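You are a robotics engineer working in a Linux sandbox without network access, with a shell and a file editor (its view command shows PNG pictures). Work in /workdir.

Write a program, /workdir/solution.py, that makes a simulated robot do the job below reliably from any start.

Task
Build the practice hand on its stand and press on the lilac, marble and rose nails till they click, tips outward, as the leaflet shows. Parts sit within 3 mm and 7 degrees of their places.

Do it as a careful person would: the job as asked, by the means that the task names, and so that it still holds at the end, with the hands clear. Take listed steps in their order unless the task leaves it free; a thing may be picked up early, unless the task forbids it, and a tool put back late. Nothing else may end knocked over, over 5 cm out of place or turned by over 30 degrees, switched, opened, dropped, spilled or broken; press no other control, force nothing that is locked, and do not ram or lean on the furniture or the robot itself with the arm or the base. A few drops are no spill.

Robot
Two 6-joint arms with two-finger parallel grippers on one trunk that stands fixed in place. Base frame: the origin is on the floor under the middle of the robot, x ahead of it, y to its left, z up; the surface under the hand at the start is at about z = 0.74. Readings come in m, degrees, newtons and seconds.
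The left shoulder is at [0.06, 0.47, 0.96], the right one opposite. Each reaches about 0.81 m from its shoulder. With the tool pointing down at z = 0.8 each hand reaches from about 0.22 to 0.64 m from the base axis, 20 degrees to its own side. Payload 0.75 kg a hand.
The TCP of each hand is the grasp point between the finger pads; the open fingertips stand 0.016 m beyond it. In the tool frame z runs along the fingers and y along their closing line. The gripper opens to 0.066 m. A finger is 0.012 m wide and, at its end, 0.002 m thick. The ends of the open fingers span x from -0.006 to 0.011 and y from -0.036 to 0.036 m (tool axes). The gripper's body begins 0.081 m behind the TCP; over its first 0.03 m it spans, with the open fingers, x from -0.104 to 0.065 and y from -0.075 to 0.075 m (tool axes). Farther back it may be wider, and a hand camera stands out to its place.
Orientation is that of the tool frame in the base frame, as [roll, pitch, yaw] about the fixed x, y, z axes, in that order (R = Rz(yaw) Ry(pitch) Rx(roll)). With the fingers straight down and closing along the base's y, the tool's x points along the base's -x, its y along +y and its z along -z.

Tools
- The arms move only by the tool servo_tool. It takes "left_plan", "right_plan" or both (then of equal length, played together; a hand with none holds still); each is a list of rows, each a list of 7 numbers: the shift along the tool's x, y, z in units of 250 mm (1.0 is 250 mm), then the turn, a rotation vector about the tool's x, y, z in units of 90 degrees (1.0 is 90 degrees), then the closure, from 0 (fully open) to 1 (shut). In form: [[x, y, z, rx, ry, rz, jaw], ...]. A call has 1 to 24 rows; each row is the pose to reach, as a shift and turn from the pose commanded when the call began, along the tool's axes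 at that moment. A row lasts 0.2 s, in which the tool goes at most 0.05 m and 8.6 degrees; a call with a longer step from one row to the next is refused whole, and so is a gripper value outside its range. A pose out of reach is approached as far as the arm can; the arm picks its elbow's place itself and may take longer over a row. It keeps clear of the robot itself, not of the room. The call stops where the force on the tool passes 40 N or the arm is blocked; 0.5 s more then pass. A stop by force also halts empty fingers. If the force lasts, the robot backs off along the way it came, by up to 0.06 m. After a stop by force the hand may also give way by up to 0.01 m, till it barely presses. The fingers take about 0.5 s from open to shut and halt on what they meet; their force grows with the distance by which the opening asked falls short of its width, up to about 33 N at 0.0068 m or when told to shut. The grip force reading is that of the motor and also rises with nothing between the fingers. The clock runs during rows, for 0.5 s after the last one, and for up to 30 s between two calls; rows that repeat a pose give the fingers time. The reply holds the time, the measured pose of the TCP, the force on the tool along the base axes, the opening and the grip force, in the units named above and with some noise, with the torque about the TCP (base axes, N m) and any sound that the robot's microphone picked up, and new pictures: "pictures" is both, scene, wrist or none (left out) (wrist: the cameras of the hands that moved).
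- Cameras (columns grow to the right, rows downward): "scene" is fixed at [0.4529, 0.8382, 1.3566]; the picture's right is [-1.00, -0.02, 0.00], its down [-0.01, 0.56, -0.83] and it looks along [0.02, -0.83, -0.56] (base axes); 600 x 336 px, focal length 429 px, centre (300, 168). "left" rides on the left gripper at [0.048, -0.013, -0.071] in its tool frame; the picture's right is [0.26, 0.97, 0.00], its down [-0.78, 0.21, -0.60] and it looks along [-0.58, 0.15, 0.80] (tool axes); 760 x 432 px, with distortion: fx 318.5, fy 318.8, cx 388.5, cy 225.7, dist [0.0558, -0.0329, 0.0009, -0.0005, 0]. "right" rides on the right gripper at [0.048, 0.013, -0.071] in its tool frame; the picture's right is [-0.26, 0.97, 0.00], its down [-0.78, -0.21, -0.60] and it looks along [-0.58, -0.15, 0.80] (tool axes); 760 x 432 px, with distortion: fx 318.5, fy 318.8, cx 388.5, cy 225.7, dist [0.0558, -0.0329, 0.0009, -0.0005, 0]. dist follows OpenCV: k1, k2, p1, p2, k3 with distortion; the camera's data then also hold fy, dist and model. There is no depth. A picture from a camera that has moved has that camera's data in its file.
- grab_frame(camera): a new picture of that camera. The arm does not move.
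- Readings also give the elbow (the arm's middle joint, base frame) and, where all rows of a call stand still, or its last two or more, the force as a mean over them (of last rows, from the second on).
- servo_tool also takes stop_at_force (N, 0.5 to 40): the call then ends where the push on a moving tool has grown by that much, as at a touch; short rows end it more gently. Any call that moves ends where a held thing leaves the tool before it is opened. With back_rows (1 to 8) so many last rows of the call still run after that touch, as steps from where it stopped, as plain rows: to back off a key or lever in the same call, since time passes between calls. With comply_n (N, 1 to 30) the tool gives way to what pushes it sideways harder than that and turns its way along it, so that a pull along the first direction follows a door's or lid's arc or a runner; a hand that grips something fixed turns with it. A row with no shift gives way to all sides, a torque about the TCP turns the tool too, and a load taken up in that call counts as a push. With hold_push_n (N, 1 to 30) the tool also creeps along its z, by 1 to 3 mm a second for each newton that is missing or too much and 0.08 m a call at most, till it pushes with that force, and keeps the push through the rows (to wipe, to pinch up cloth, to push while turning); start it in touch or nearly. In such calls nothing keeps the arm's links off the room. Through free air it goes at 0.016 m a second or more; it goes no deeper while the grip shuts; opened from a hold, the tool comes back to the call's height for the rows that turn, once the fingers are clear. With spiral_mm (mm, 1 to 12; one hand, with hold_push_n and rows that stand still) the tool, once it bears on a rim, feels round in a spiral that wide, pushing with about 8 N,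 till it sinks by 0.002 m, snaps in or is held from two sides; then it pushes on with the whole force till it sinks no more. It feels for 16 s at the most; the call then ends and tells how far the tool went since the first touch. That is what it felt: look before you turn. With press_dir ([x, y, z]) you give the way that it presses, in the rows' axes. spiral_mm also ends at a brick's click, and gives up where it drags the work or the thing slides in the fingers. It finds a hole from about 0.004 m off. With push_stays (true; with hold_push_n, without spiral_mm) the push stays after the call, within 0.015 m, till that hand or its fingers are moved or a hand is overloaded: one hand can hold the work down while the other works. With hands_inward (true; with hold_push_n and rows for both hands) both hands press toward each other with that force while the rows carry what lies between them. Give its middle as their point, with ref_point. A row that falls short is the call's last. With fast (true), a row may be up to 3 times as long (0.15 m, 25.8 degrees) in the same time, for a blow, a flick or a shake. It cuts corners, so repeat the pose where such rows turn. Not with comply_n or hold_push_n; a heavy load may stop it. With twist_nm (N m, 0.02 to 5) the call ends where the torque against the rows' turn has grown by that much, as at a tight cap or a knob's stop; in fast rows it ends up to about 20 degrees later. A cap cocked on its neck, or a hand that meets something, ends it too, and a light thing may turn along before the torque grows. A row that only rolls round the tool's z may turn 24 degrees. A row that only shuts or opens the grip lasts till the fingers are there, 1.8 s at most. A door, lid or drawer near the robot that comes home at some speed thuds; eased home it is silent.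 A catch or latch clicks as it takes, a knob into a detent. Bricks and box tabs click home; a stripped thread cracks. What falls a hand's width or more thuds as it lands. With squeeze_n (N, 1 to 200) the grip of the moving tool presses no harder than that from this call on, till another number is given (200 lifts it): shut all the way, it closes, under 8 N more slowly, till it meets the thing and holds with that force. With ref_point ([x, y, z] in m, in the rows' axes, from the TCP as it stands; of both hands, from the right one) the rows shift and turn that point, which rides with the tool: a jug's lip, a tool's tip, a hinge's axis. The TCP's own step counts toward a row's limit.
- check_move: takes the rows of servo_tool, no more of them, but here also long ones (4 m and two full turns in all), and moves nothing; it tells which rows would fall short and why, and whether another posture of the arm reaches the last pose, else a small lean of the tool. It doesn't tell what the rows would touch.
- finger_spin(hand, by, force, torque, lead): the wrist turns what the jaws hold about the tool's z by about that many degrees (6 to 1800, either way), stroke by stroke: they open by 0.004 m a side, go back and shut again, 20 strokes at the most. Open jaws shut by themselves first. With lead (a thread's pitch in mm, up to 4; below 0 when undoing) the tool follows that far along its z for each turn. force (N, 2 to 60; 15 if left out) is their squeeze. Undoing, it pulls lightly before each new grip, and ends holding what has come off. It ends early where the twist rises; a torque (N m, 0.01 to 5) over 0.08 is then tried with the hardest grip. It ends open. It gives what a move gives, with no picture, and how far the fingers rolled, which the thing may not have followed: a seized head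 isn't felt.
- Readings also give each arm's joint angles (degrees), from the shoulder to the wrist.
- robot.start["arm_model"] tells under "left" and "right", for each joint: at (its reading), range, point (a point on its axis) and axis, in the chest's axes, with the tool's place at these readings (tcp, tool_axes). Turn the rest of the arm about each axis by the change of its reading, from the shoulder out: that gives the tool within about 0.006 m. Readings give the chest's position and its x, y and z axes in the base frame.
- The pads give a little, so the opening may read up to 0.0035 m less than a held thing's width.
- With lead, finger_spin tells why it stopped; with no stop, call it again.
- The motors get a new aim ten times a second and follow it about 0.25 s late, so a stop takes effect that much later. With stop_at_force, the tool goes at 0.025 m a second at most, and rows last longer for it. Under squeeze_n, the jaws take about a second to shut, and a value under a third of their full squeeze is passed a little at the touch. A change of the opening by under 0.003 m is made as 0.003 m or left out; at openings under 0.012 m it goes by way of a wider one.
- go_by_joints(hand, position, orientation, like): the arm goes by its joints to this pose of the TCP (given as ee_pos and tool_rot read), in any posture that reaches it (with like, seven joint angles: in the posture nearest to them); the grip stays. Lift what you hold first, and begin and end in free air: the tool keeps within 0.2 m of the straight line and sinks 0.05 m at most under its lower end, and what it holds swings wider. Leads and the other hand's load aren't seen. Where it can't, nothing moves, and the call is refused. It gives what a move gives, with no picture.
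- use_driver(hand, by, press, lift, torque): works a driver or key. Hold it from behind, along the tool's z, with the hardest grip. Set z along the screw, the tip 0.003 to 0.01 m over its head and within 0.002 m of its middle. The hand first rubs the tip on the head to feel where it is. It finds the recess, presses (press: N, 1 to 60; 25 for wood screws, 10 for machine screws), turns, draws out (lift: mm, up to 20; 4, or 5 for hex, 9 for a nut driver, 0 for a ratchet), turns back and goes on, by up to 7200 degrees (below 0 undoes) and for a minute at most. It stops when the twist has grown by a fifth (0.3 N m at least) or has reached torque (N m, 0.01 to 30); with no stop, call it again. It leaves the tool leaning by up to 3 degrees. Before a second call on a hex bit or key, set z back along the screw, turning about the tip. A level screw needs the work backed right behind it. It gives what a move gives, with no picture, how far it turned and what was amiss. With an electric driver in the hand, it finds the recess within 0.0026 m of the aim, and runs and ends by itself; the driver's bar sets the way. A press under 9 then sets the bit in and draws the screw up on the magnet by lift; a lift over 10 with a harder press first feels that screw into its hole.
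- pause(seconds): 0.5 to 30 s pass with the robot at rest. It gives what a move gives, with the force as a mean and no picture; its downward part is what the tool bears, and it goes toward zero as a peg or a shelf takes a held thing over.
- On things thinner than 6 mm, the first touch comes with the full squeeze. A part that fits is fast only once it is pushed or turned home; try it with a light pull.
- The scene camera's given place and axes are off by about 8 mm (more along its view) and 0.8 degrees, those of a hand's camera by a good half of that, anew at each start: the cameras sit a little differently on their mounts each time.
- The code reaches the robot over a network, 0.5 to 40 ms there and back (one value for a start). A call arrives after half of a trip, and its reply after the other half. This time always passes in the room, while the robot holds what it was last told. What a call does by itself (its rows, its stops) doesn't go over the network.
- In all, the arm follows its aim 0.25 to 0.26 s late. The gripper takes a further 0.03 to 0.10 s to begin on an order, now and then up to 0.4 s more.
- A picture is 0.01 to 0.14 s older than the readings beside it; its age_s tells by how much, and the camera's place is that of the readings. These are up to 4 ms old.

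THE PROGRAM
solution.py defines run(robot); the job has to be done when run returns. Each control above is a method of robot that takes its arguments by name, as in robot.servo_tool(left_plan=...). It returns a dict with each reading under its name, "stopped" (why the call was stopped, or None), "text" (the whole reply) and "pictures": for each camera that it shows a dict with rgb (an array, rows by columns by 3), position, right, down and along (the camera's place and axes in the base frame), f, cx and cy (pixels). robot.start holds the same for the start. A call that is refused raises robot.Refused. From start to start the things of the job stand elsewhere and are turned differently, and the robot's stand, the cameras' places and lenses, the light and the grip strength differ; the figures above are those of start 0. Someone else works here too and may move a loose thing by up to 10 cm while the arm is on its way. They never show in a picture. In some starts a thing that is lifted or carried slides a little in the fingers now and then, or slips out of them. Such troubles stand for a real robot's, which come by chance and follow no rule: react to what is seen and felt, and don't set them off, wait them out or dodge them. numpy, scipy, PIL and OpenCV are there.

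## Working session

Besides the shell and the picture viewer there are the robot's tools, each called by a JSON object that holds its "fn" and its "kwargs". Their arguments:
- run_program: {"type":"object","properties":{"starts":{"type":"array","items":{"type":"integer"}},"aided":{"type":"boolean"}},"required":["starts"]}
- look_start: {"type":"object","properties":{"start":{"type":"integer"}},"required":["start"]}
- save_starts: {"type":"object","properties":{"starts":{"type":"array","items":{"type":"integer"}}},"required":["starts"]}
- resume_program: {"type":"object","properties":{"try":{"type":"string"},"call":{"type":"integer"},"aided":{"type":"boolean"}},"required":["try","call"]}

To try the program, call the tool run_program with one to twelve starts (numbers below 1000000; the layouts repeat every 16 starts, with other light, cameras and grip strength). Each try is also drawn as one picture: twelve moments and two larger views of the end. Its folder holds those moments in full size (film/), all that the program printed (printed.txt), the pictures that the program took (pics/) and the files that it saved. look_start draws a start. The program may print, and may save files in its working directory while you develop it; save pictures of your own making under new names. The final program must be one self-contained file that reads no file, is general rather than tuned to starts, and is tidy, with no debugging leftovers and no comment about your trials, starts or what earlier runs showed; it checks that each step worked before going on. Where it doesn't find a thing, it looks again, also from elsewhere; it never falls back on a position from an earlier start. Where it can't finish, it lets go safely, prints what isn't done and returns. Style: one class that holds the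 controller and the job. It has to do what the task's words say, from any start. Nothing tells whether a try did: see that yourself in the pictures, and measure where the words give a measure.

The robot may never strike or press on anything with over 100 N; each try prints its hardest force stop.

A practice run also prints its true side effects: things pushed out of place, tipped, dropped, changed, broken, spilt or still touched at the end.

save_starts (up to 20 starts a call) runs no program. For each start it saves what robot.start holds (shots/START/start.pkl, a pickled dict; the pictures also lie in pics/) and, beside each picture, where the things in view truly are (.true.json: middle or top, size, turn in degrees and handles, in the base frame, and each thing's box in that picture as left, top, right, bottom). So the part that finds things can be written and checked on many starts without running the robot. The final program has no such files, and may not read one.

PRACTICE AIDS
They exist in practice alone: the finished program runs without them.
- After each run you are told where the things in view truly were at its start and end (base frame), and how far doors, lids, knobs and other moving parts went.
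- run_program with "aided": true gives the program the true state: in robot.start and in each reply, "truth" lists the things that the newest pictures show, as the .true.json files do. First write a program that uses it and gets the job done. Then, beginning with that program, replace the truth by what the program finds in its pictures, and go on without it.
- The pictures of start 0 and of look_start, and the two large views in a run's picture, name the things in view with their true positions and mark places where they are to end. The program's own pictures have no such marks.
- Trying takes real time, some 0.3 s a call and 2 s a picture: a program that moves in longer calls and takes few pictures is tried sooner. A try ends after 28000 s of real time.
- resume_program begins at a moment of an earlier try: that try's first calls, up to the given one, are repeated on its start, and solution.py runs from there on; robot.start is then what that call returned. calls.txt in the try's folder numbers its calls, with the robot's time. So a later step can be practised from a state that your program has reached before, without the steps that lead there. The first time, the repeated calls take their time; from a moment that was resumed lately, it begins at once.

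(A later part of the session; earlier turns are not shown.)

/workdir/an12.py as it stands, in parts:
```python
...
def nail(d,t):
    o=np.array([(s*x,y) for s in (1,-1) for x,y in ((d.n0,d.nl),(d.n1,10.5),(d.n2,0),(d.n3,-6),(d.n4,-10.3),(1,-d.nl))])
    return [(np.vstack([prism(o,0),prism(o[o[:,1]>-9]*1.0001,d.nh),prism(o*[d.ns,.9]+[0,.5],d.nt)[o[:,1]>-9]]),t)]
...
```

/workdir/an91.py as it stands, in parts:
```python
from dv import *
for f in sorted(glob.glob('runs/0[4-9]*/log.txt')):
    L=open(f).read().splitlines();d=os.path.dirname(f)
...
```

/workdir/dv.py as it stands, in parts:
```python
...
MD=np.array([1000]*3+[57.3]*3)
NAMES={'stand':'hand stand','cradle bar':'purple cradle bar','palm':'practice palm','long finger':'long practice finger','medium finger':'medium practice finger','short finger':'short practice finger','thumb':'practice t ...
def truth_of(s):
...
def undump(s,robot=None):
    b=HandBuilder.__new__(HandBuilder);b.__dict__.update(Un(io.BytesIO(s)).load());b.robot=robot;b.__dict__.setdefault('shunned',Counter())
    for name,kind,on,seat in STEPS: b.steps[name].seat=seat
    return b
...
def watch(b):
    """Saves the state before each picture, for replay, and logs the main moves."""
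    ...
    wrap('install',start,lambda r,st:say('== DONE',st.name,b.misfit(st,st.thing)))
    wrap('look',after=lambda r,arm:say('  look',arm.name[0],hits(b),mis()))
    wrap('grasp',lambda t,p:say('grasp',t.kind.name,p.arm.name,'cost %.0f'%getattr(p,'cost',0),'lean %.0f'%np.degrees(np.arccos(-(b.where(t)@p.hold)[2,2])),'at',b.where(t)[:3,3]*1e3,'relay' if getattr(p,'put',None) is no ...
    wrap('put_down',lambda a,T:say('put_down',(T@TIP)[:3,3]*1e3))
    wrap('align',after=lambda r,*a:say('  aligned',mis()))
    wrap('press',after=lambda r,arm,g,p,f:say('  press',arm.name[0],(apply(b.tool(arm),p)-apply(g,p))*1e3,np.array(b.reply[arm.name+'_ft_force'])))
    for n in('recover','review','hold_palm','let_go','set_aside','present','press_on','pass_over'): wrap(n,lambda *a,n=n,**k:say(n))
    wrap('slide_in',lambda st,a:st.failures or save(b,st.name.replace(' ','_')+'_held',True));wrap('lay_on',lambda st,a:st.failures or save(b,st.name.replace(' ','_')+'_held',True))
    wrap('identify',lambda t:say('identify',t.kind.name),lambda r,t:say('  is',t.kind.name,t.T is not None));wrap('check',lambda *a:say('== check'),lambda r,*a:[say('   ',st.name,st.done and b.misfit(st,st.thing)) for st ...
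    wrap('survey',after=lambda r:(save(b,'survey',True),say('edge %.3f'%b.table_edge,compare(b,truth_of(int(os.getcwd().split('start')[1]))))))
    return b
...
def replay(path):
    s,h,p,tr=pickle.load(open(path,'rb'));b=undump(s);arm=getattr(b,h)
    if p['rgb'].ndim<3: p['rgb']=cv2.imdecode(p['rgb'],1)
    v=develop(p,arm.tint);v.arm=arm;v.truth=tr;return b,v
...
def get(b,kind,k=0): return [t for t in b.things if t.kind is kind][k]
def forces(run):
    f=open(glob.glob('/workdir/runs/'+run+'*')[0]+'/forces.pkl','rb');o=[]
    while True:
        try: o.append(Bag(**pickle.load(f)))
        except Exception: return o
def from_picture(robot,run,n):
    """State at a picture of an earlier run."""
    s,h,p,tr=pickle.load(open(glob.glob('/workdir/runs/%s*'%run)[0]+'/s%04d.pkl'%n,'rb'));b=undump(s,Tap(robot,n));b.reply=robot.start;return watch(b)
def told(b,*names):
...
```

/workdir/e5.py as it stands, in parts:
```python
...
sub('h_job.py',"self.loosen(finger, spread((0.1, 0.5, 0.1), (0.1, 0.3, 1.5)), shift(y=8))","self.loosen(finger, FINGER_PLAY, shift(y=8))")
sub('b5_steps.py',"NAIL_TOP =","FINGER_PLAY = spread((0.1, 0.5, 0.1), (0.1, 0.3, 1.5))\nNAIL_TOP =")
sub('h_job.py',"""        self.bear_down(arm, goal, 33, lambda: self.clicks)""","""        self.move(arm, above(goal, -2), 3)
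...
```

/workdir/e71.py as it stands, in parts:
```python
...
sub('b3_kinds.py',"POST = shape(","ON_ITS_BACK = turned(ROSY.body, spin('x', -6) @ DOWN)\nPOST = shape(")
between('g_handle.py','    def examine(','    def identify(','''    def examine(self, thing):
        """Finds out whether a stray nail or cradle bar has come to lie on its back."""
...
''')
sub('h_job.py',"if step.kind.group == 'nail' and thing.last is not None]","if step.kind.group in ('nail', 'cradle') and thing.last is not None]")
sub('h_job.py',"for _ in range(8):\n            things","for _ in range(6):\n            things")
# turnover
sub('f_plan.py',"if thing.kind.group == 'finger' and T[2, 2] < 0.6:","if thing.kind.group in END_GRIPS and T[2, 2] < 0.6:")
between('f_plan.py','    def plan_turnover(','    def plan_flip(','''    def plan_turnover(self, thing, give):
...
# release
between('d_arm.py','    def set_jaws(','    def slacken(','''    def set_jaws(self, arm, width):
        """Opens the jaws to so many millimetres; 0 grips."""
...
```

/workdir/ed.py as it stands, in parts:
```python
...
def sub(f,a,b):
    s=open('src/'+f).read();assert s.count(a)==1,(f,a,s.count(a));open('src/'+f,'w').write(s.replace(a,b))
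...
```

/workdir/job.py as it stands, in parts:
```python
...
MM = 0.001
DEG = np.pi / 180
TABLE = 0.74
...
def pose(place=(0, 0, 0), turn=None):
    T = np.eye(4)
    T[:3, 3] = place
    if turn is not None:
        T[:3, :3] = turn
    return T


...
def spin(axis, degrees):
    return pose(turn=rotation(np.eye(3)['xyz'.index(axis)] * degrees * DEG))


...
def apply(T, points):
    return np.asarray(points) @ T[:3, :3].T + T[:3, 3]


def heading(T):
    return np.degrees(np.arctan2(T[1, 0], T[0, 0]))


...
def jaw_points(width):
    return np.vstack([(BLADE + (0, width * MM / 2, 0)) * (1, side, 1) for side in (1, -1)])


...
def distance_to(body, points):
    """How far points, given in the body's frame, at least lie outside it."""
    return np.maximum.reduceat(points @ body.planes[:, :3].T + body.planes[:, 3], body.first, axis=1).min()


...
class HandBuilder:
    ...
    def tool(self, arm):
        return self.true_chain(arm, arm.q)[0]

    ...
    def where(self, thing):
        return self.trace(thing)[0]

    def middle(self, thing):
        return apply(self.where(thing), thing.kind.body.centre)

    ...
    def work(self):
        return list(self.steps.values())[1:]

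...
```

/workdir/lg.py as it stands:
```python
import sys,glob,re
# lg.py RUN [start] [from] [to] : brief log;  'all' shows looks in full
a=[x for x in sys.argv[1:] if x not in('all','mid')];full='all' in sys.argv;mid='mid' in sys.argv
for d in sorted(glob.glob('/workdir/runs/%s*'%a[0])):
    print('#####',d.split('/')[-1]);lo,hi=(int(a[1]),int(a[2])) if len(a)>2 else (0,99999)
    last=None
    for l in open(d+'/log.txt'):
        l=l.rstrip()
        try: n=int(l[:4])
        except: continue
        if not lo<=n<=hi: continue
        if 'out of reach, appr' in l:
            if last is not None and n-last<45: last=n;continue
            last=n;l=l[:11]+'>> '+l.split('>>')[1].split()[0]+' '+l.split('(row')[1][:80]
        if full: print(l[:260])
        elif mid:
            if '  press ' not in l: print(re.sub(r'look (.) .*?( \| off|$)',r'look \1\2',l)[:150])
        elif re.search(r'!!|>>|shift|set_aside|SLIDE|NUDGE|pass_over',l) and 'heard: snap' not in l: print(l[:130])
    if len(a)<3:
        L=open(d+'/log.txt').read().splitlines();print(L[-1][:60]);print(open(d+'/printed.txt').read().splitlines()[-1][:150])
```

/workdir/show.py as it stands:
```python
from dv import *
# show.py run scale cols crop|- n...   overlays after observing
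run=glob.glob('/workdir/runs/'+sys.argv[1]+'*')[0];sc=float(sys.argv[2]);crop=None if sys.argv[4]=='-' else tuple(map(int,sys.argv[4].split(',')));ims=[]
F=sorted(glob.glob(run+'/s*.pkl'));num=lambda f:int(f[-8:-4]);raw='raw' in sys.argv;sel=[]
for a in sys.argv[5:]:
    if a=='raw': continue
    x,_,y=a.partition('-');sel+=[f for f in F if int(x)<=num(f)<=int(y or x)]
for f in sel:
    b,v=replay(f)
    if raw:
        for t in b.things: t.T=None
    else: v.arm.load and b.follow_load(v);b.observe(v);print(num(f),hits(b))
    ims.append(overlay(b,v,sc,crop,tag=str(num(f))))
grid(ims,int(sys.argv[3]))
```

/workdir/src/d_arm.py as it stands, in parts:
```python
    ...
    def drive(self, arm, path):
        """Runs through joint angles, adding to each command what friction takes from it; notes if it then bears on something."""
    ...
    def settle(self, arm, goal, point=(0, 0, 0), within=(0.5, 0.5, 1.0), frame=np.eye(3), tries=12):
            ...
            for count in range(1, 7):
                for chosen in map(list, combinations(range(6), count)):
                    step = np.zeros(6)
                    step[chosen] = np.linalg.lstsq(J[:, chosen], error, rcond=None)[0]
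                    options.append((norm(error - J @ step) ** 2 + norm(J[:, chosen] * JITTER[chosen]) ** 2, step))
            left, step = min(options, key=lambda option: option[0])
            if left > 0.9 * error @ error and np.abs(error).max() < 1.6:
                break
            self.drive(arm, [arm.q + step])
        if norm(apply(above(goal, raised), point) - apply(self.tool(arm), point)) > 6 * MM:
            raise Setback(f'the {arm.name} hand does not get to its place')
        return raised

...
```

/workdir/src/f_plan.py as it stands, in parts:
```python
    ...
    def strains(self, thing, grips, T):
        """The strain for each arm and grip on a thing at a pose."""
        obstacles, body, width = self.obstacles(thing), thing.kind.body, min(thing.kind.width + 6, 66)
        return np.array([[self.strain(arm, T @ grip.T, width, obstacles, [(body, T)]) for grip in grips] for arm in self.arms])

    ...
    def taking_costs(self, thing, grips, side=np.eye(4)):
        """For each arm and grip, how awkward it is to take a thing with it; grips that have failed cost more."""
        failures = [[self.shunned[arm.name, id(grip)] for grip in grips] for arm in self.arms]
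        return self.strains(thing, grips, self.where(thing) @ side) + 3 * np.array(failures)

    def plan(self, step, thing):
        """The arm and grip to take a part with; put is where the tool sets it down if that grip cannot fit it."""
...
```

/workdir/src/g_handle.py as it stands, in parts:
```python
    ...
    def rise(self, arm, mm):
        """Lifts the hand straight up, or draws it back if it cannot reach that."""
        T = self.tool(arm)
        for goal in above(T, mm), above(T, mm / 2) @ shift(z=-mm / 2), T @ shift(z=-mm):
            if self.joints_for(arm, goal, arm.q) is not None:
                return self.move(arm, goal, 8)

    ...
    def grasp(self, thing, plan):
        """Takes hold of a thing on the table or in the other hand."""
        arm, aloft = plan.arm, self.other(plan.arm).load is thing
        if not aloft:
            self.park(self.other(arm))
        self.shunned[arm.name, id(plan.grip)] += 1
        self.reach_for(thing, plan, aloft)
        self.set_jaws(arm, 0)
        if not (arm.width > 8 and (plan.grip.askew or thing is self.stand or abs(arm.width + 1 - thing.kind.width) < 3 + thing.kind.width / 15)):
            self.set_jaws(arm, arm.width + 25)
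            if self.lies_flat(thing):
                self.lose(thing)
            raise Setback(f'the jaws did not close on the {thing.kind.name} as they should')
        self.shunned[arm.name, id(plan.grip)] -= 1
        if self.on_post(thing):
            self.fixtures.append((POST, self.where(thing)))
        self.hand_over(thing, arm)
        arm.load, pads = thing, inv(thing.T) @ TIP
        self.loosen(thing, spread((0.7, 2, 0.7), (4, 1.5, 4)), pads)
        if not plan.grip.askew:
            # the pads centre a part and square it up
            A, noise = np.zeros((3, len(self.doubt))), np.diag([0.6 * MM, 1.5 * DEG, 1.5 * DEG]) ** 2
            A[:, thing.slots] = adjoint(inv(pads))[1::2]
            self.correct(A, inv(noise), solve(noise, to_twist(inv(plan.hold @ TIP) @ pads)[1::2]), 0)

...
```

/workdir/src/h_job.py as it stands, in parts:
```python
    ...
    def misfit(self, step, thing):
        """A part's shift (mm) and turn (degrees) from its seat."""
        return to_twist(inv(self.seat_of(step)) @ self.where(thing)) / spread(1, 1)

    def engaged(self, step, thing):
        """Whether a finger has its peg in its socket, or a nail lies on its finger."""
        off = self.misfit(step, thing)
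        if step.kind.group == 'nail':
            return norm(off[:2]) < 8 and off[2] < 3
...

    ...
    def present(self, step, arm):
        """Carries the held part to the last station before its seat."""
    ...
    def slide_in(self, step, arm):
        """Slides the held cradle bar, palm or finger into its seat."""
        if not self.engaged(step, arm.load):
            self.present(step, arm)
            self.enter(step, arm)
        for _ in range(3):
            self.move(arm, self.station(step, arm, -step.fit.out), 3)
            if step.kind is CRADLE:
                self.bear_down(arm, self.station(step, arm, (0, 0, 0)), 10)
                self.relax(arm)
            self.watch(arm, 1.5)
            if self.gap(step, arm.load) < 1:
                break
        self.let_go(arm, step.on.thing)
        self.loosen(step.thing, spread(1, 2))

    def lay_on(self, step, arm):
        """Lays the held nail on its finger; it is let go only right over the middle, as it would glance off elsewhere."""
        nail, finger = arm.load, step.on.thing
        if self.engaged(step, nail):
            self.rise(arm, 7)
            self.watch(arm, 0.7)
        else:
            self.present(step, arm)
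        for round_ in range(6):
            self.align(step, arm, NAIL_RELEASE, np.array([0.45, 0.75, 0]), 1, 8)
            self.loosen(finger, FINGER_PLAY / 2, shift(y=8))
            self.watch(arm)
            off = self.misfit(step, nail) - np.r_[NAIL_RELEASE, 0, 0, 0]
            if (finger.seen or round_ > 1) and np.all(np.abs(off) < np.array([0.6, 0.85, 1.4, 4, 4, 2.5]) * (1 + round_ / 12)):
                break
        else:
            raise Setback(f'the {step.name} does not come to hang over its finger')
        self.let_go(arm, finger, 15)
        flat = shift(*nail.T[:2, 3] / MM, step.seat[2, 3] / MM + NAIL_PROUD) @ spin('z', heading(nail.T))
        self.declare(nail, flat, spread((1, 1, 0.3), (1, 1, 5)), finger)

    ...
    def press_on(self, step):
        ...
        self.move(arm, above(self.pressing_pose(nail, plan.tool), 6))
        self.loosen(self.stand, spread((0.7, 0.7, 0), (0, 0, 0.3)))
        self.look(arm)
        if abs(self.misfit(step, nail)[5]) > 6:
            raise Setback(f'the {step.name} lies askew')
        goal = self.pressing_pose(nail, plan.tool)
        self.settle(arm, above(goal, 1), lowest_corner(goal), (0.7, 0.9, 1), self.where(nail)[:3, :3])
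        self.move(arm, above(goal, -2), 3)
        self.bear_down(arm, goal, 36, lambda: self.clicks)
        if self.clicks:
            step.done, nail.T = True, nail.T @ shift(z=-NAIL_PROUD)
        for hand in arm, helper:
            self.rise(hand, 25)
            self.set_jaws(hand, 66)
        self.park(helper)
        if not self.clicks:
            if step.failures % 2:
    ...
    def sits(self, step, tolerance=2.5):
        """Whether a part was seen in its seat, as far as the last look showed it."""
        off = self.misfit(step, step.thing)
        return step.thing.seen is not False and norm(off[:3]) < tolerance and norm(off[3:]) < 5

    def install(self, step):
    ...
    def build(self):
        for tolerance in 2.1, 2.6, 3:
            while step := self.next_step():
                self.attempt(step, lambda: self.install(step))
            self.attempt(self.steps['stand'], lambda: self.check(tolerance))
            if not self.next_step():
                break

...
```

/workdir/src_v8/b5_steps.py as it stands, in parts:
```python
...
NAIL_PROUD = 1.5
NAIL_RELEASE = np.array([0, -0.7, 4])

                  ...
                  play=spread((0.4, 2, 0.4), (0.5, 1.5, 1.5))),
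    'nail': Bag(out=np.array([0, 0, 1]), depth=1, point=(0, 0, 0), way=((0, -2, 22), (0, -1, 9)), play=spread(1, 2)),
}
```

```bash
cd /workdir && cat > an98.py <<'P'
from dv import *
# true misfit of the fingers (relative to the true stand) after fitting, at the first check and at the end
def mis(tr,b):
    st=[t for t in tr if t['name']=='hand stand']
    if not st: return {}
    st=st[0];own=b.where(b.stand);yaw=heading(own)+((st['yaw']-heading(own)+45)%90-45)
    S=pose([*st['centre'][:2],TABLE])@spin('z',yaw);o={}
    for s in b.work()[2:7]:
        T=S@b.steps['palm'].seat@s.seat;c=apply(T,s.kind.body.centre)
        t=min([t for t in tr if t['name']==NAMES[s.kind.name]],key=lambda t:norm(c-t['centre']),default=None)
        if t is not None and norm(c-t['centre'])<.012: o[s.name[:3]]=np.r_[T[:3,:3].T@(t['centre']-c)*1e3,(t['yaw']-heading(T)+180)%360-180]
    return o
for d in sorted(glob.glob('runs/'+sys.argv[1]+'*')):
    L=open(d+'/log.txt').read().splitlines();marks=[i for i,l in enumerate(L) if '== check' in l]
    if not marks: continue
    first=next(i for i,l in enumerate(L) if '== middle nail' in l)
    print(d[-8:])
    for tag,i in [('fit',first)]+[('chk',m) for m in marks]:
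        looks=[int(l[:4]) for l in (L[i:] if tag=='chk' else L[i::-1]) if ' look ' in l][:2];o={}
        for n in looks:
            b,v=replay(d+'/s%04d.pkl'%n);o.update(mis(v.truth,b))
        est={}
        if tag=='chk':
            j=next(k for k in range(i,len(L)) if '    cradle bar' in L[k])
            est={l[11:].split()[0][:3]:(l.split('[')[1].split()[1] if '[' in l else 'X') for l in L[j+2:j+7]}
        print('  ',tag,' | '.join('%s %4.1f %4.1f %2.0f°(%s)'%(k,x[0],x[1],x[3],est.get(k,'')) for k,x in o.items()))
P
python3 an98.py 067
```

```text
start105
   fit mid -0.2 -1.8 -1°() | ind -0.4 -2.3 -2°() | rin -0.2 -0.7 -1°() | lit  0.8 -0.4 -1°() | thu  0.1  1.1 -1°()
   chk mid -1.8 -0.3 -2°(-0.7) | ind -1.9 -10.7 -3°(X) | rin -0.3 -2.7  0°(X) | lit  0.8 -0.4  2°(-0.8) | thu -1.7  0.2 -2°(-1.1)
   chk mid -0.8 -0.6 -2°(-1.4) | ind -0.2 -0.1  0°(-1.4) | rin  0.9  0.3  1°(-0.9) | lit  0.8 -0.4  1°(-1.4) | thu -0.8  0.6 -2°(-1.5)
start106
   fit mid -0.5  0.1 -1°() | ind -0.4  0.3 -1°() | rin  0.5  0.1  1°() | lit -0.0  0.7  0°() | thu  0.4  0.6  0°()
   chk mid  1.3 -1.1  1°(-1.6) | ind  0.2 -0.9  1°(-2.) | rin -0.5 -0.0 -1°(-0.8) | lit  0.3 -0.2  0°(-0.5) | thu -1.2 -0.6 -2°(-1.1)
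start107
   fit mid -0.6  0.2 -2°() | ind -1.5 -0.3 -2°() | rin -0.0  0.2 -1°() | lit  0.5  0.4 -1°() | thu -0.4  0.9 -1°()
   chk mid -0.7 -1.8 -2°(X) | ind -1.7 -7.6 -3°(X) | rin -0.0  0.2 -1°(-0.8) | lit  1.8 -0.1  2°(-1.) | thu  0.2 -1.2  0°(-0.9)
   chk mid  1.4  0.1  0°(-0.9) | ind  0.7  0.0  0°(-0.8) | rin  0.9  0.4 -1°(-1.4) | lit  1.8 -0.1  2°(-1.) | thu  0.2 -1.2  0°(-1.5)
start109
   fit mid  0.6  0.2 -1°() | ind -0.1  0.8 -1°() | rin  0.2 -0.3 -1°() | lit  1.7 -0.1  0°() | thu  0.4  1.5  0°()
   chk mid -0.4  0.2  0°(-0.9) | ind -0.4 -0.2  0°(-1.2) | rin  0.2 -0.3 -1°(-1.1) | lit  1.6 -2.3  2°(X) | thu -0.4  0.8  0°(-0.6)
   chk mid  0.6  0.2  0°(-1.1) | ind  0.6 -0.5  0°(-1.1) | rin  0.2 -0.3 -1°(-1.2) | lit  1.2  0.8  0°(-0.8) | thu -0.4  0.8 -1°(-0.3)
start110
   fit mid  0.7  0.3 -1°() | ind  1.0  0.1 -1°() | rin  1.0  0.1 -1°() | lit  1.7  0.1  0°() | thu  0.4  0.3  0°()
   chk mid -0.8 -1.3 -1°(X) | ind -0.0 -1.7 -1°(X) | rin  0.0  0.1 -1°(-1.2) | lit  1.9 -0.8  2°(-1.6) | thu  0.9 -0.6  0°(-1.8)
   chk mid -1.5 -0.1 -2°(-1.2) | ind -1.3  0.2  0°(-1.3) | rin -1.0  0.1 -2°(-1.3) | lit -0.1 -1.3  1°(-2.4) | thu -0.4 -0.2  0°(X)
   chk mid -0.3  0.6 -1°(-1.3) | ind  0.1  0.6  0°(-0.7) | rin  0.0  0.1 -1°(-1.1) | lit  0.9 -1.0  1°(-1.9) | thu  1.7  2.1  1°(-1.)
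_start84
   fit mid -0.3  0.6 -1°() | ind -0.5  0.1 -1°() | rin  0.9  0.7  0°() | lit  1.5  0.5  0°() | thu  0.7  0.9  0°()
   chk mid -0.3  0.6 -1°(-1.) | ind -0.5  0.1 -1°(-0.5) | rin  0.9  0.7  1°(-0.6) | lit  0.8 -0.8  1°(-2.) | thu  0.2 -1.9  0°(-1.9)
_start86
   fit mid  0.0 -0.1 -1°() | ind -0.4  0.2 -1°() | rin  0.2 -0.1 -1°() | lit  1.5 -0.1  1°() | thu -0.3  0.2  0°()
   chk mid  0.0 -0.1 -1°(-0.8) | ind  1.4 -0.5  2°(-1.1) | rin  0.3 -1.1 -2°(-1.6) | lit  0.6 -3.6 -1°(X) | thu  0.3 -0.6  0°(-0.5)
   chk mid  1.0 -0.3  0°(-0.8) | ind  1.4 -0.5  1°(-0.8) | rin  4.4 -1.8  4°(-1.8) | lit  1.5 -0.1  0°(-0.9) | thu  0.3 -0.6  0°(-2.2)
_start88
   fit mid  1.7 -0.6  2°() | ind  0.6  0.2  1°() | rin  2.1 -0.6  2°() | lit  1.7 -0.3  2°() | thu -0.2  0.2  1°()
   chk mid  1.6 -1.6  2°(X) | ind  1.2 -1.1  2°(-1.7) | rin  1.1 -0.7  1°(-1.2) | lit  2.0 -4.4  3°(X) | thu -1.3 -1.7 -1°(X)
   chk mid  0.8 -0.4  0°(-1.2) | ind  1.2 -1.1  0°(-1.8) | rin  1.1 -0.7  0°(-1.5) | lit  1.7 -0.3  1°(0.) | thu  0.6  0.8  1°(-0.7)
_start95
   fit mid  0.2  0.2  0°() | ind -1.7 -0.8 -2°() | rin -1.0 -0.5 -2°() | lit -0.2 -0.0 -1°() | thu -1.1  0.4 -1°()
   chk mid -0.9 -0.7  0°(-1.3) | ind -1.7 -0.8 -1°(-1.1) | rin -1.0 -0.5 -1°(-0.5) | lit  0.6 -1.8  1°(X) | thu -0.4 -0.3  1°(-1.3)
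   chk mid -0.9 -0.7 -1°(-1.) | ind -0.8 -1.1 -1°(-0.7) | rin -1.0 -0.5 -2°(-0.9) | lit  0.7  0.4 -1°(-0.8) | thu  0.2 -1.1  0°(-0.8)
```

```bash
cd /workdir && tail -32 runs/067_start86/log.txt | grep -v look | cut -c1-100 | tail -14; cat > an99.py <<'P'
from dv import *
exec(open('an98.py').read().split('for d in')[0].split('\n',2)[2])
d=glob.glob('runs/'+sys.argv[1]+'*')[0];L=open(d+'/log.txt').read().splitlines();key=sys.argv[2];last=None;ctx=[]
for l in L[next(i for i,l in enumerate(L) if '== middle nail' in l):]:
    if ' look ' in l:
        b,v=replay(d+'/s%04d.pkl'%int(l[:4]));o=mis(v.truth,b)
        if key in o:
            if last is None or abs(o[key][1]-last[1])>1.3 or abs(o[key][0]-last[0])>1.8: print(l[:4],o[key],ctx[-5:]);last=o[key]
            ctx=[]
    elif 'press ' not in l and 'aligned' not in l: ctx.append(l[:4]+l[11:40])
P
python3 an99.py 067_start107 ind; echo; python3 an99.py 067_start105 ind; echo; python3 an99.py 067_start88 lit; echo; python3 an99.py 067_start86 rin
```

```text
 741 1883s review
 743 1887s review
 747 1896s     cradle bar [ 0.7 -0.3  1.3 -0.5 -0.6  0.2]
 747 1896s     palm [ 0.2  0.1  0.1  0.6 -0.3  0.9]
 747 1896s     middle finger [ 0.1 -0.8 -0.6 -0.7 -0.4 -1.8]
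 747 1896s     index finger [ 0.  -0.8 -1.  -0.6 -0.2  0. ]
 747 1896s     ring finger [ 0.6 -1.8 -0.6 -0.8 -1.2  2.5]
 747 1896s     little finger [ 0.  -0.9  0.  -0.4 -0.  -1. ]
 747 1896s     thumb [ 0.2 -2.2 -0.4  0.   0.4 -2.2]
 747 1896s     middle nail [-0.1 -0.7  1.  -0.4  0.3 -1.2]
 747 1896s     ring nail [-0.3 -0.7  1.1 -0.   0.4 -1.1]
 747 1896s     index nail [ 0.3 -0.7  0.5  1.2  0.6 -1.6]
 747 1896s     little nail [-0.1 -0.6  0.7  0.  -0.5  1.3]
 747 1896s     thumb nail [ 0.6  0.8 -0.  -1.  -0.7  3.2]
 345 [-1.5 -0.3 -0.3 -2. ] [' 343== middle nail failures 0', ' 343grasp marble nail right cost ']
 530 [-1.4 -3.5 -0.3 -2. ] []
 533 [-2.  -5.4 -0.3 -3. ] []
 580 [-1.7 -7.6 -0.3 -4. ] [' 570   >> heard: snap', ' 578== DONE index nail [-0.2 -0.8', ' 578== little nail failures 0', ' 578grasp lilac nail right cost 1']
 788 [1.  1.  0.7 0. ] [' 786  width 15.4 [-0.   1.  -0.5 ']

 395 [-0.4 -2.3 -0.3 -2. ] [' 393== middle nail failures 0']
 554 [-1.1 -5.4 -0.3 -1. ] []
 557 [-1.2 -7.6 -0.3 -2. ] []
 565 [-3.1 -8.8 -0.3 -3. ] []
 607 [ -2.8 -10.2  -0.3  -3. ] [' 601let_go']
 889 [-0.2 -0.1 -0.3  1. ] [' 887  width 14.8 [-0.   0.3 -0.6 ']

 406 [ 1.7 -0.3 -0.3  2. ] [' 404== middle nail failures 0']
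 874 [ 1.7 -3.4 -0.3  3. ] [' 863   >> heard: snap', ' 871== DONE little nail [-0.  -0.', ' 871== thumb nail failures 0', ' 871grasp rose nail right cost 2 ']
1010 [ 2.6  0.  -0.3  1. ] ['1008  width 13.6 [-0.1 -0.1 -0.1 ']

 334 [ 0.2 -0.1 -0.3 -1. ] [' 332== middle nail failures 0', ' 332grasp marble nail right cost ']
 741 [ 4.4 -1.8 -0.3  4. ] [' 735let_go']
```

```bash
cd /workdir && python3 lg.py 067_start107 505 540 mid | cut -c1-120; python3 - <<'P'
from dv import *
b,v=replay('/workdir/runs/067_start107/s0530.pkl');st=b.steps['index nail'];F=b.where(st.on.thing);nail=v.arm.load
for f in forces('067_start107'):
    if 515<=f.n<=538:
        N=inv(F@st.seat)@f.tool@nail.T;J=apply(inv(F)@f.tool,jaw_points(f.w))
        print(f.n,f.who[-2:],N[:3,3]*1e3,'jaw gap %.1f'%(distance_to(st.on.kind.body,J)*1e3),'nail gap %.1f'%(1e3*distance_to(st.on.kind.body,apply(inv(F)@f.tool@nail.T,nail.kind.body.points))),np.array(f.f))
P
```

```text
##### 067_start107
 510 1393s == DONE ring nail [-0.  -0.2  0.2 -0.1  0.1 -0.3]
 510 1393s == index nail failures 0
 510 1396s grasp lilac nail right cost 2 lean 24 at [ 371.  -178.1  758.1]
 513 1404s   look r
 515 1408s   look r
 521 1412s   width 12.9 [-0.1  0.3 -0.6  1.2 -0.1  0. ]
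 521 1412s present
 523 1417s   look r
 525 1423s   look r | off [ 2.  -3.5 21.7  0.  -0.6 -0.2]
 527 1428s   look r | off [-0.8 -0.5  9.8 -0.3  0.4  0.4]
 529 1433s   aligned  | off [ 0.1 -1.2  4.  -0.4  0.1  0.2]
 530 1435s   look r | off [ 1.4  2.1  3.9 -0.5  0.2  1.3]
 532 1441s   aligned  | off [ 0.1 -0.1  3.2 -1.3  1.   0.7]
 533 1443s   look r | off [ 1.3  2.2  3.6 -1.2  1.4  1.9]
 536 1451s   aligned  | off [ 0.1 -0.6  4.3 -0.7  1.4 -0.2]
 537 1453s   look r | off [ 0.4 -0.5  4.4 -0.5  1.6 -0.1]
 537 1453s let_go
515 ['look', 'snap'] [176.7 -42.2  -0.3] jaw gap 111.8 nail gap 162.9 [ 0.6  0.4 -0.7]
516 ['reach_for', 'set_jaws'] [176.6 -41.7  -0.1] jaw gap 127.6 nail gap 162.8 [ 0.9  0.1 -0.1]
517 ['settle', 'drive'] [176.4 -40.1  -5.9] jaw gap 127.5 nail gap 162.6 [ 1.8  3.  -0.8]
518 ['move', 'drive'] [175.6 -39.9 -19.8] jaw gap 126.8 nail gap 161.7 [ 1.5  4.2 -2. ]
519 ['settle', 'drive'] [176.1 -40.4 -21. ] jaw gap 127.7 nail gap 162.3 [ 3.   4.8 -2.5]
520 ['grasp', 'set_jaws'] [176.8 -41.  -21.2] jaw gap 133.2 nail gap 163.0 [1.  0.2 0.1]
521 ['grasp', 'set_jaws'] [176.9 -41.  -21.2] jaw gap 133.3 nail gap 163.0 [ 0.8  1.  -0.3]
522 ['move', 'drive'] [176.9 -41.4  -6. ] jaw gap 133.5 nail gap 163.0 [ 1.9  1.8 -1.2]
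523 ['look', 'snap'] [176.8 -41.6  -6.1] jaw gap 133.4 nail gap 163.0 [ 1.6  1.  -2.4]
524 ['travel', 'drive'] [ 1.8 -3.4 21.4] jaw gap 17.6 nail gap 17.3 [ 0.8  4.  -0.6]
525 ['look', 'snap'] [ 1.8 -3.3 21.5] jaw gap 17.6 nail gap 17.4 [ 1.6  4.3 -1.2]
526 ['move', 'drive'] [-0.6 -0.5  9.7] jaw gap 7.9 nail gap 5.7 [-1.3 -5.3 -0.8]
527 ['look', 'snap'] [-0.7 -0.5  9.8] jaw gap 8.0 nail gap 5.8 [-1.5 -3.2 -1.1]
528 ['settle', 'drive'] [-0.9 -0.3  4.8] jaw gap 4.0 nail gap 1.6 [ 0.2  0.4 -1.2]
529 ['settle', 'drive'] [ 0.1 -1.2  4. ] jaw gap 3.7 nail gap 2.4 [ 0.7  1.6 -0.4]
530 ['look', 'snap'] [-0.  -1.1  4.1] jaw gap 3.8 nail gap 2.4 [-0.1  0.9 -0.6]
531 ['settle', 'drive'] [-0.8 -2.4  3.3] jaw gap 2.8 nail gap 2.6 [1.2 0.2 0. ]
532 ['settle', 'drive'] [-1.3 -3.4  3.1] jaw gap 2.3 nail gap 2.2 [0.9 0.4 1.8]
533 ['look', 'snap'] [-1.4 -3.4  3.2] jaw gap 2.3 nail gap 2.3 [0.8 0.7 2. ]
534 ['settle', 'drive'] [-3.7 -5.5  4.5] jaw gap 3.0 nail gap 3.5 [ 1.3  2.7 -0.9]
535 ['settle', 'drive'] [-3.1 -7.9  3.5] jaw gap 2.8 nail gap 2.4 [2.  2.7 0.1]
536 ['settle', 'drive'] [-2.8 -6.1  4.2] jaw gap 3.0 nail gap 3.2 [ 0.4  0.4 -0.5]
537 ['look', 'snap'] [-2.8 -6.1  4.4] jaw gap 3.1 nail gap 3.3 [-0.2 -0.3  0. ]
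538 ['release', 'slacken'] [-2.7 -6.2  4.3] jaw gap 3.3 nail gap 3.3 [-0.1  1.1 -0.6]
```

```bash
cd /workdir && python3 show.py 067_start107 1.6 3 250,130,530,400 527 530 533 537 >/dev/null; python3 - <<'P'
from dv import *
for n in (525,527,530,533,537):
    b,v=replay('/workdir/runs/067_start107/s%04d.pkl'%n);st=b.steps['index nail'];c=apply(b.where(st.on.thing),st.on.kind.body.centre);nc=b.middle(v.arm.load)
    f=min([t for t in v.truth if 'medium' in t['name']],key=lambda t:norm(c-t['centre']));nl=min([t for t in v.truth if 'lilac' in t['name']],key=lambda t:norm(nc-t['centre']))
    print(n,np.array(f['centre'])*1e3,f['yaw'],f['tilt'],np.array(nl['centre'])*1e3,nl['yaw'],nl['tilt'],[ (t['name'][:5],np.array(t['centre'])*1e3) for t in v.truth if 'palm' in t['name'] or 'cradle' in t['name']])
P
```

```text
525 [403.  12. 775.] -74.0 0 [361.  -2. 801.] -74.0 2 [('purpl', array([398.,  53., 760.])), ('pract', array([491.,  41., 776.])), ('palm ', array([413., 238., 743.]))]
527 [403.  12. 775.] -74.0 0 [363.   2. 790.] -74.0 1 [('purpl', array([398.,  53., 760.])), ('pract', array([491.,  41., 776.])), ('palm ', array([413., 238., 743.]))]
530 [399.  12. 775.] -75.0 0 [362.   1. 784.] -74.0 2 [('purpl', array([398.,  53., 760.])), ('pract', array([491.,  41., 776.])), ('palm ', array([413., 238., 743.]))]
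533 [397.  12. 775.] -76.0 1 [360.   1. 783.] -75.0 1 [('purpl', array([398.,  53., 760.])), ('pract', array([490.,  41., 777.])), ('palm ', array([413., 238., 743.]))]
537 [396.  12. 775.] -76.0 0 [357.   2. 784.] -77.0 1 [('purpl', array([398.,  53., 760.])), ('pract', array([490.,  41., 776.])), ('palm ', array([413., 238., 743.]))]
```

View /workdir/v/a.png

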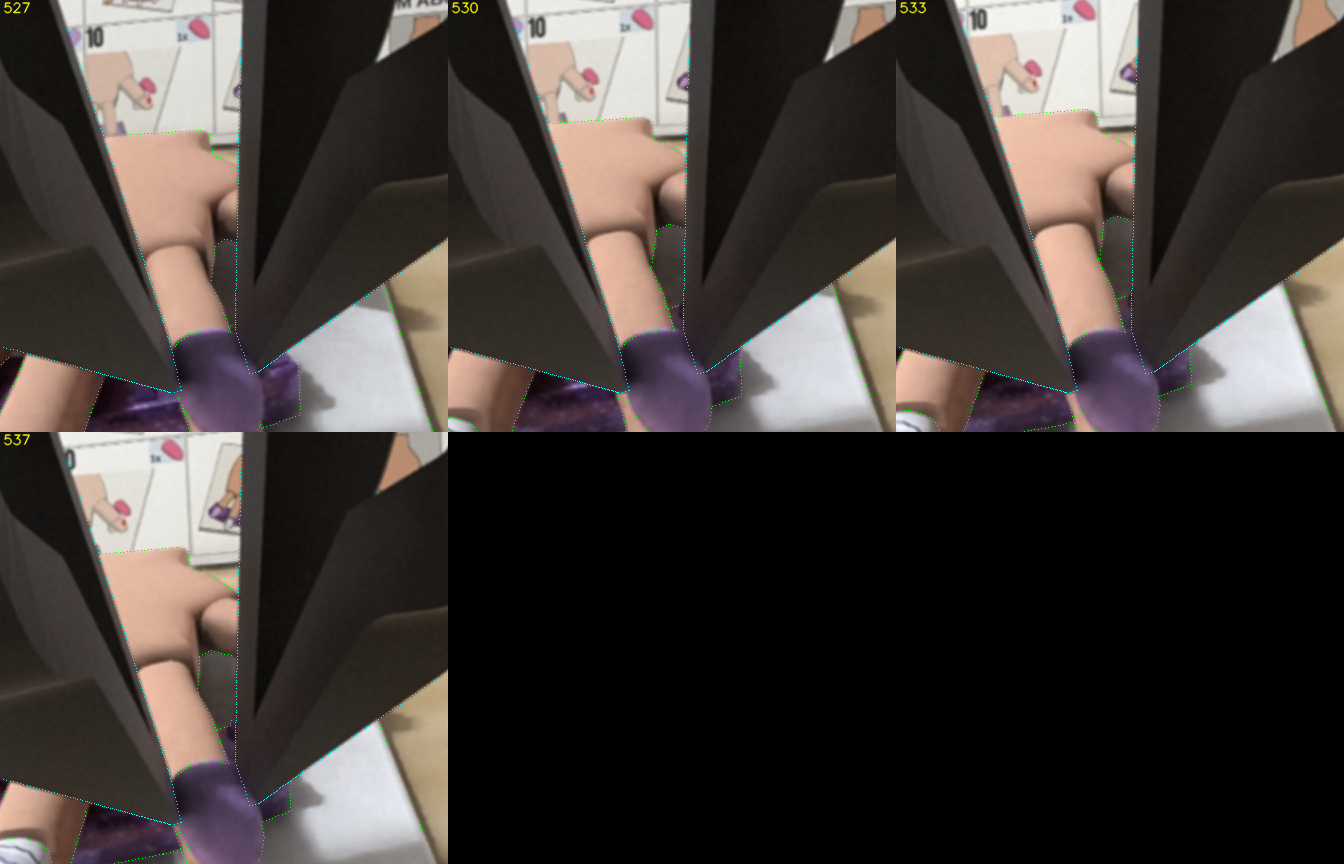

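```bash
cd /workdir && grep -h "slipped out" runs/0{41,49,53,66,67}*/printed.txt | sed 's/.*the //' | sort | uniq -c; cat t71.py
```

```text
      4 cradle bar slipped out
      1 lilac nail slipped out
      2 marble nail slipped out
      3 palm slipped out
      2 rose nail slipped out
from dv import *
def show(b,t,st):
    t0=time.time();p=b.plan(st,t);print(t.kind.name,'cost %.1f'%p.cost,'%.1fs'%(time.time()-t0),end=' ')
    if np.isfinite(p.cost):
        print(p.arm.name,'tips',(p.hold@TIP)[:3,3]*1e3,(p.then.hold@TIP)[:3,3]*1e3,'z',(b.where(t)@p.hold)[:3,2].round(2),(p.air@p.hold)[:3,2].round(2),(p.air@p.then.hold)[:3,2].round(2),'air',p.air[:3,3]*1e3)
np.set_printoptions(precision=2)
for n in(50,187,421):
    b,v=replay('runs/067_start97/s%04d.pkl'%n);b.observe(v);t=b.things[1];print(shows_cradle_underside(v,inv(b.trace_camera(v.arm)[0])@b.where(t)))
    t.T=t.T@turned(CRADLE.body,DOWN);print(shows_cradle_underside(v,inv(b.trace_camera(v.arm)[0])@b.where(t)));show(b,t,b.steps['cradle bar'])
for run in('067_start84','067_start107'):
  b=undump(pickle.load(open('runs/%s/middle_finger.ck'%run,'rb'))[1])
  for kind,name in((LONG,'middle finger'),(SHORT,'little finger'),(THUMB,'thumb')):
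    t=get(b,kind);T=t.T
    for roll in(90,-90,180): t.T=T@turned(kind.body,spin('y',roll));print(roll,end=' ');show(b,t,b.steps[name])
    t.T=T
```

```bash
cd /workdir && cp -r src src_v9 && python3 - <<'P'
from ed import *
sub('g_handle.py',"""        self.shunned[arm.name, id(plan.grip)] -= 1
""","")
sub('f_plan.py','''grips that have failed cost more."""
        failures = [[self.shunned[arm.name, id(grip)] for grip in grips] for arm in self.arms]
        return self.strains(thing, grips, self.where(thing) @ side) + 3 * np.array(failures)''','''grips that this step has used before cost more."""
        uses = [[self.used[arm.name, id(grip)] for grip in grips] for arm in self.arms]
        return self.strains(thing, grips, self.where(thing) @ side) + 3 * np.array(uses)''')
sub('h_job.py',"""        if self.engaged(step, nail):
            self.rise(arm, 7)
            self.watch(arm, 0.7)
        else:
            self.present(step, arm)
""","""        self.present(step, arm)
""")
sub('d_arm.py',"self.drive(arm, [arm.q + step])","self.drive(arm, [arm.q + step / max(1, np.abs(step).max() / (6 * DEG))])")
sub('b5_steps.py',"np.array([0, -0.7, 4])","np.array([0, -1.2, 4.8])")
sub('b5_steps.py',"way=((0, -2, 22), (0, -1, 9))","way=((0, -3, 22), (0, -2.5, 10))")
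sub('h_job.py',"np.array([0.6, 0.85, 1.4, 4, 4, 2.5])","np.array([0.6, 0.8, 1.4, 4, 4, 2.5])")
sub('h_job.py',"goal, 36, lambda","goal, 38, lambda")
sub('h_job.py','''        off = self.misfit(step, step.thing)
        return step.thing.seen is not False and norm(off[:3]) < tolerance and norm(off[3:]) < 5''','''        off = self.misfit(step, step.thing)
        middle = off[:3] + np.cross(off[3:] * DEG, step.kind.body.centre / MM)
        return step.thing.seen is not False and norm(middle) < tolerance and norm(off[3:]) < 5''')
sub('h_job.py',"for tolerance in 2.1, 2.6, 3:","for tolerance in 2.4, 2.8, 3.2:")
P
sed -i 's/self\.shunned/self.used/g' src/*.py; sed -i "s/setdefault('shunned'/setdefault('used'/" dv.py; ./build.sh; python3 -c "import job"; grep -n "used" src/*.py | cut -c1-140; cp devrun.py solution.py
```

```text
src/c_head.py:46:        self.used = Counter()
src/d_arm.py:106:        except self.robot.Refused as refusal:
src/d_arm.py:107:            raise Setback(f'a move was refused: {refusal}') from refusal
src/f_plan.py:69:        """For each arm and grip, how awkward it is to take a thing with it; grips that this step has used before cost more
src/f_plan.py:70:        uses = [[self.used[arm.name, id(grip)] for grip in grips] for arm in self.arms]
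src/f_plan.py:211:            cost = press.cost + press.crowding + min(change, 2) + 3 * self.used[arm.name, id(press)]
src/g_handle.py:161:        self.used[arm.name, id(plan.grip)] += 1
src/h_job.py:221:        self.used[arm.name, id(plan.press)] += 1
src/h_job.py:340:        self.used.clear()
```

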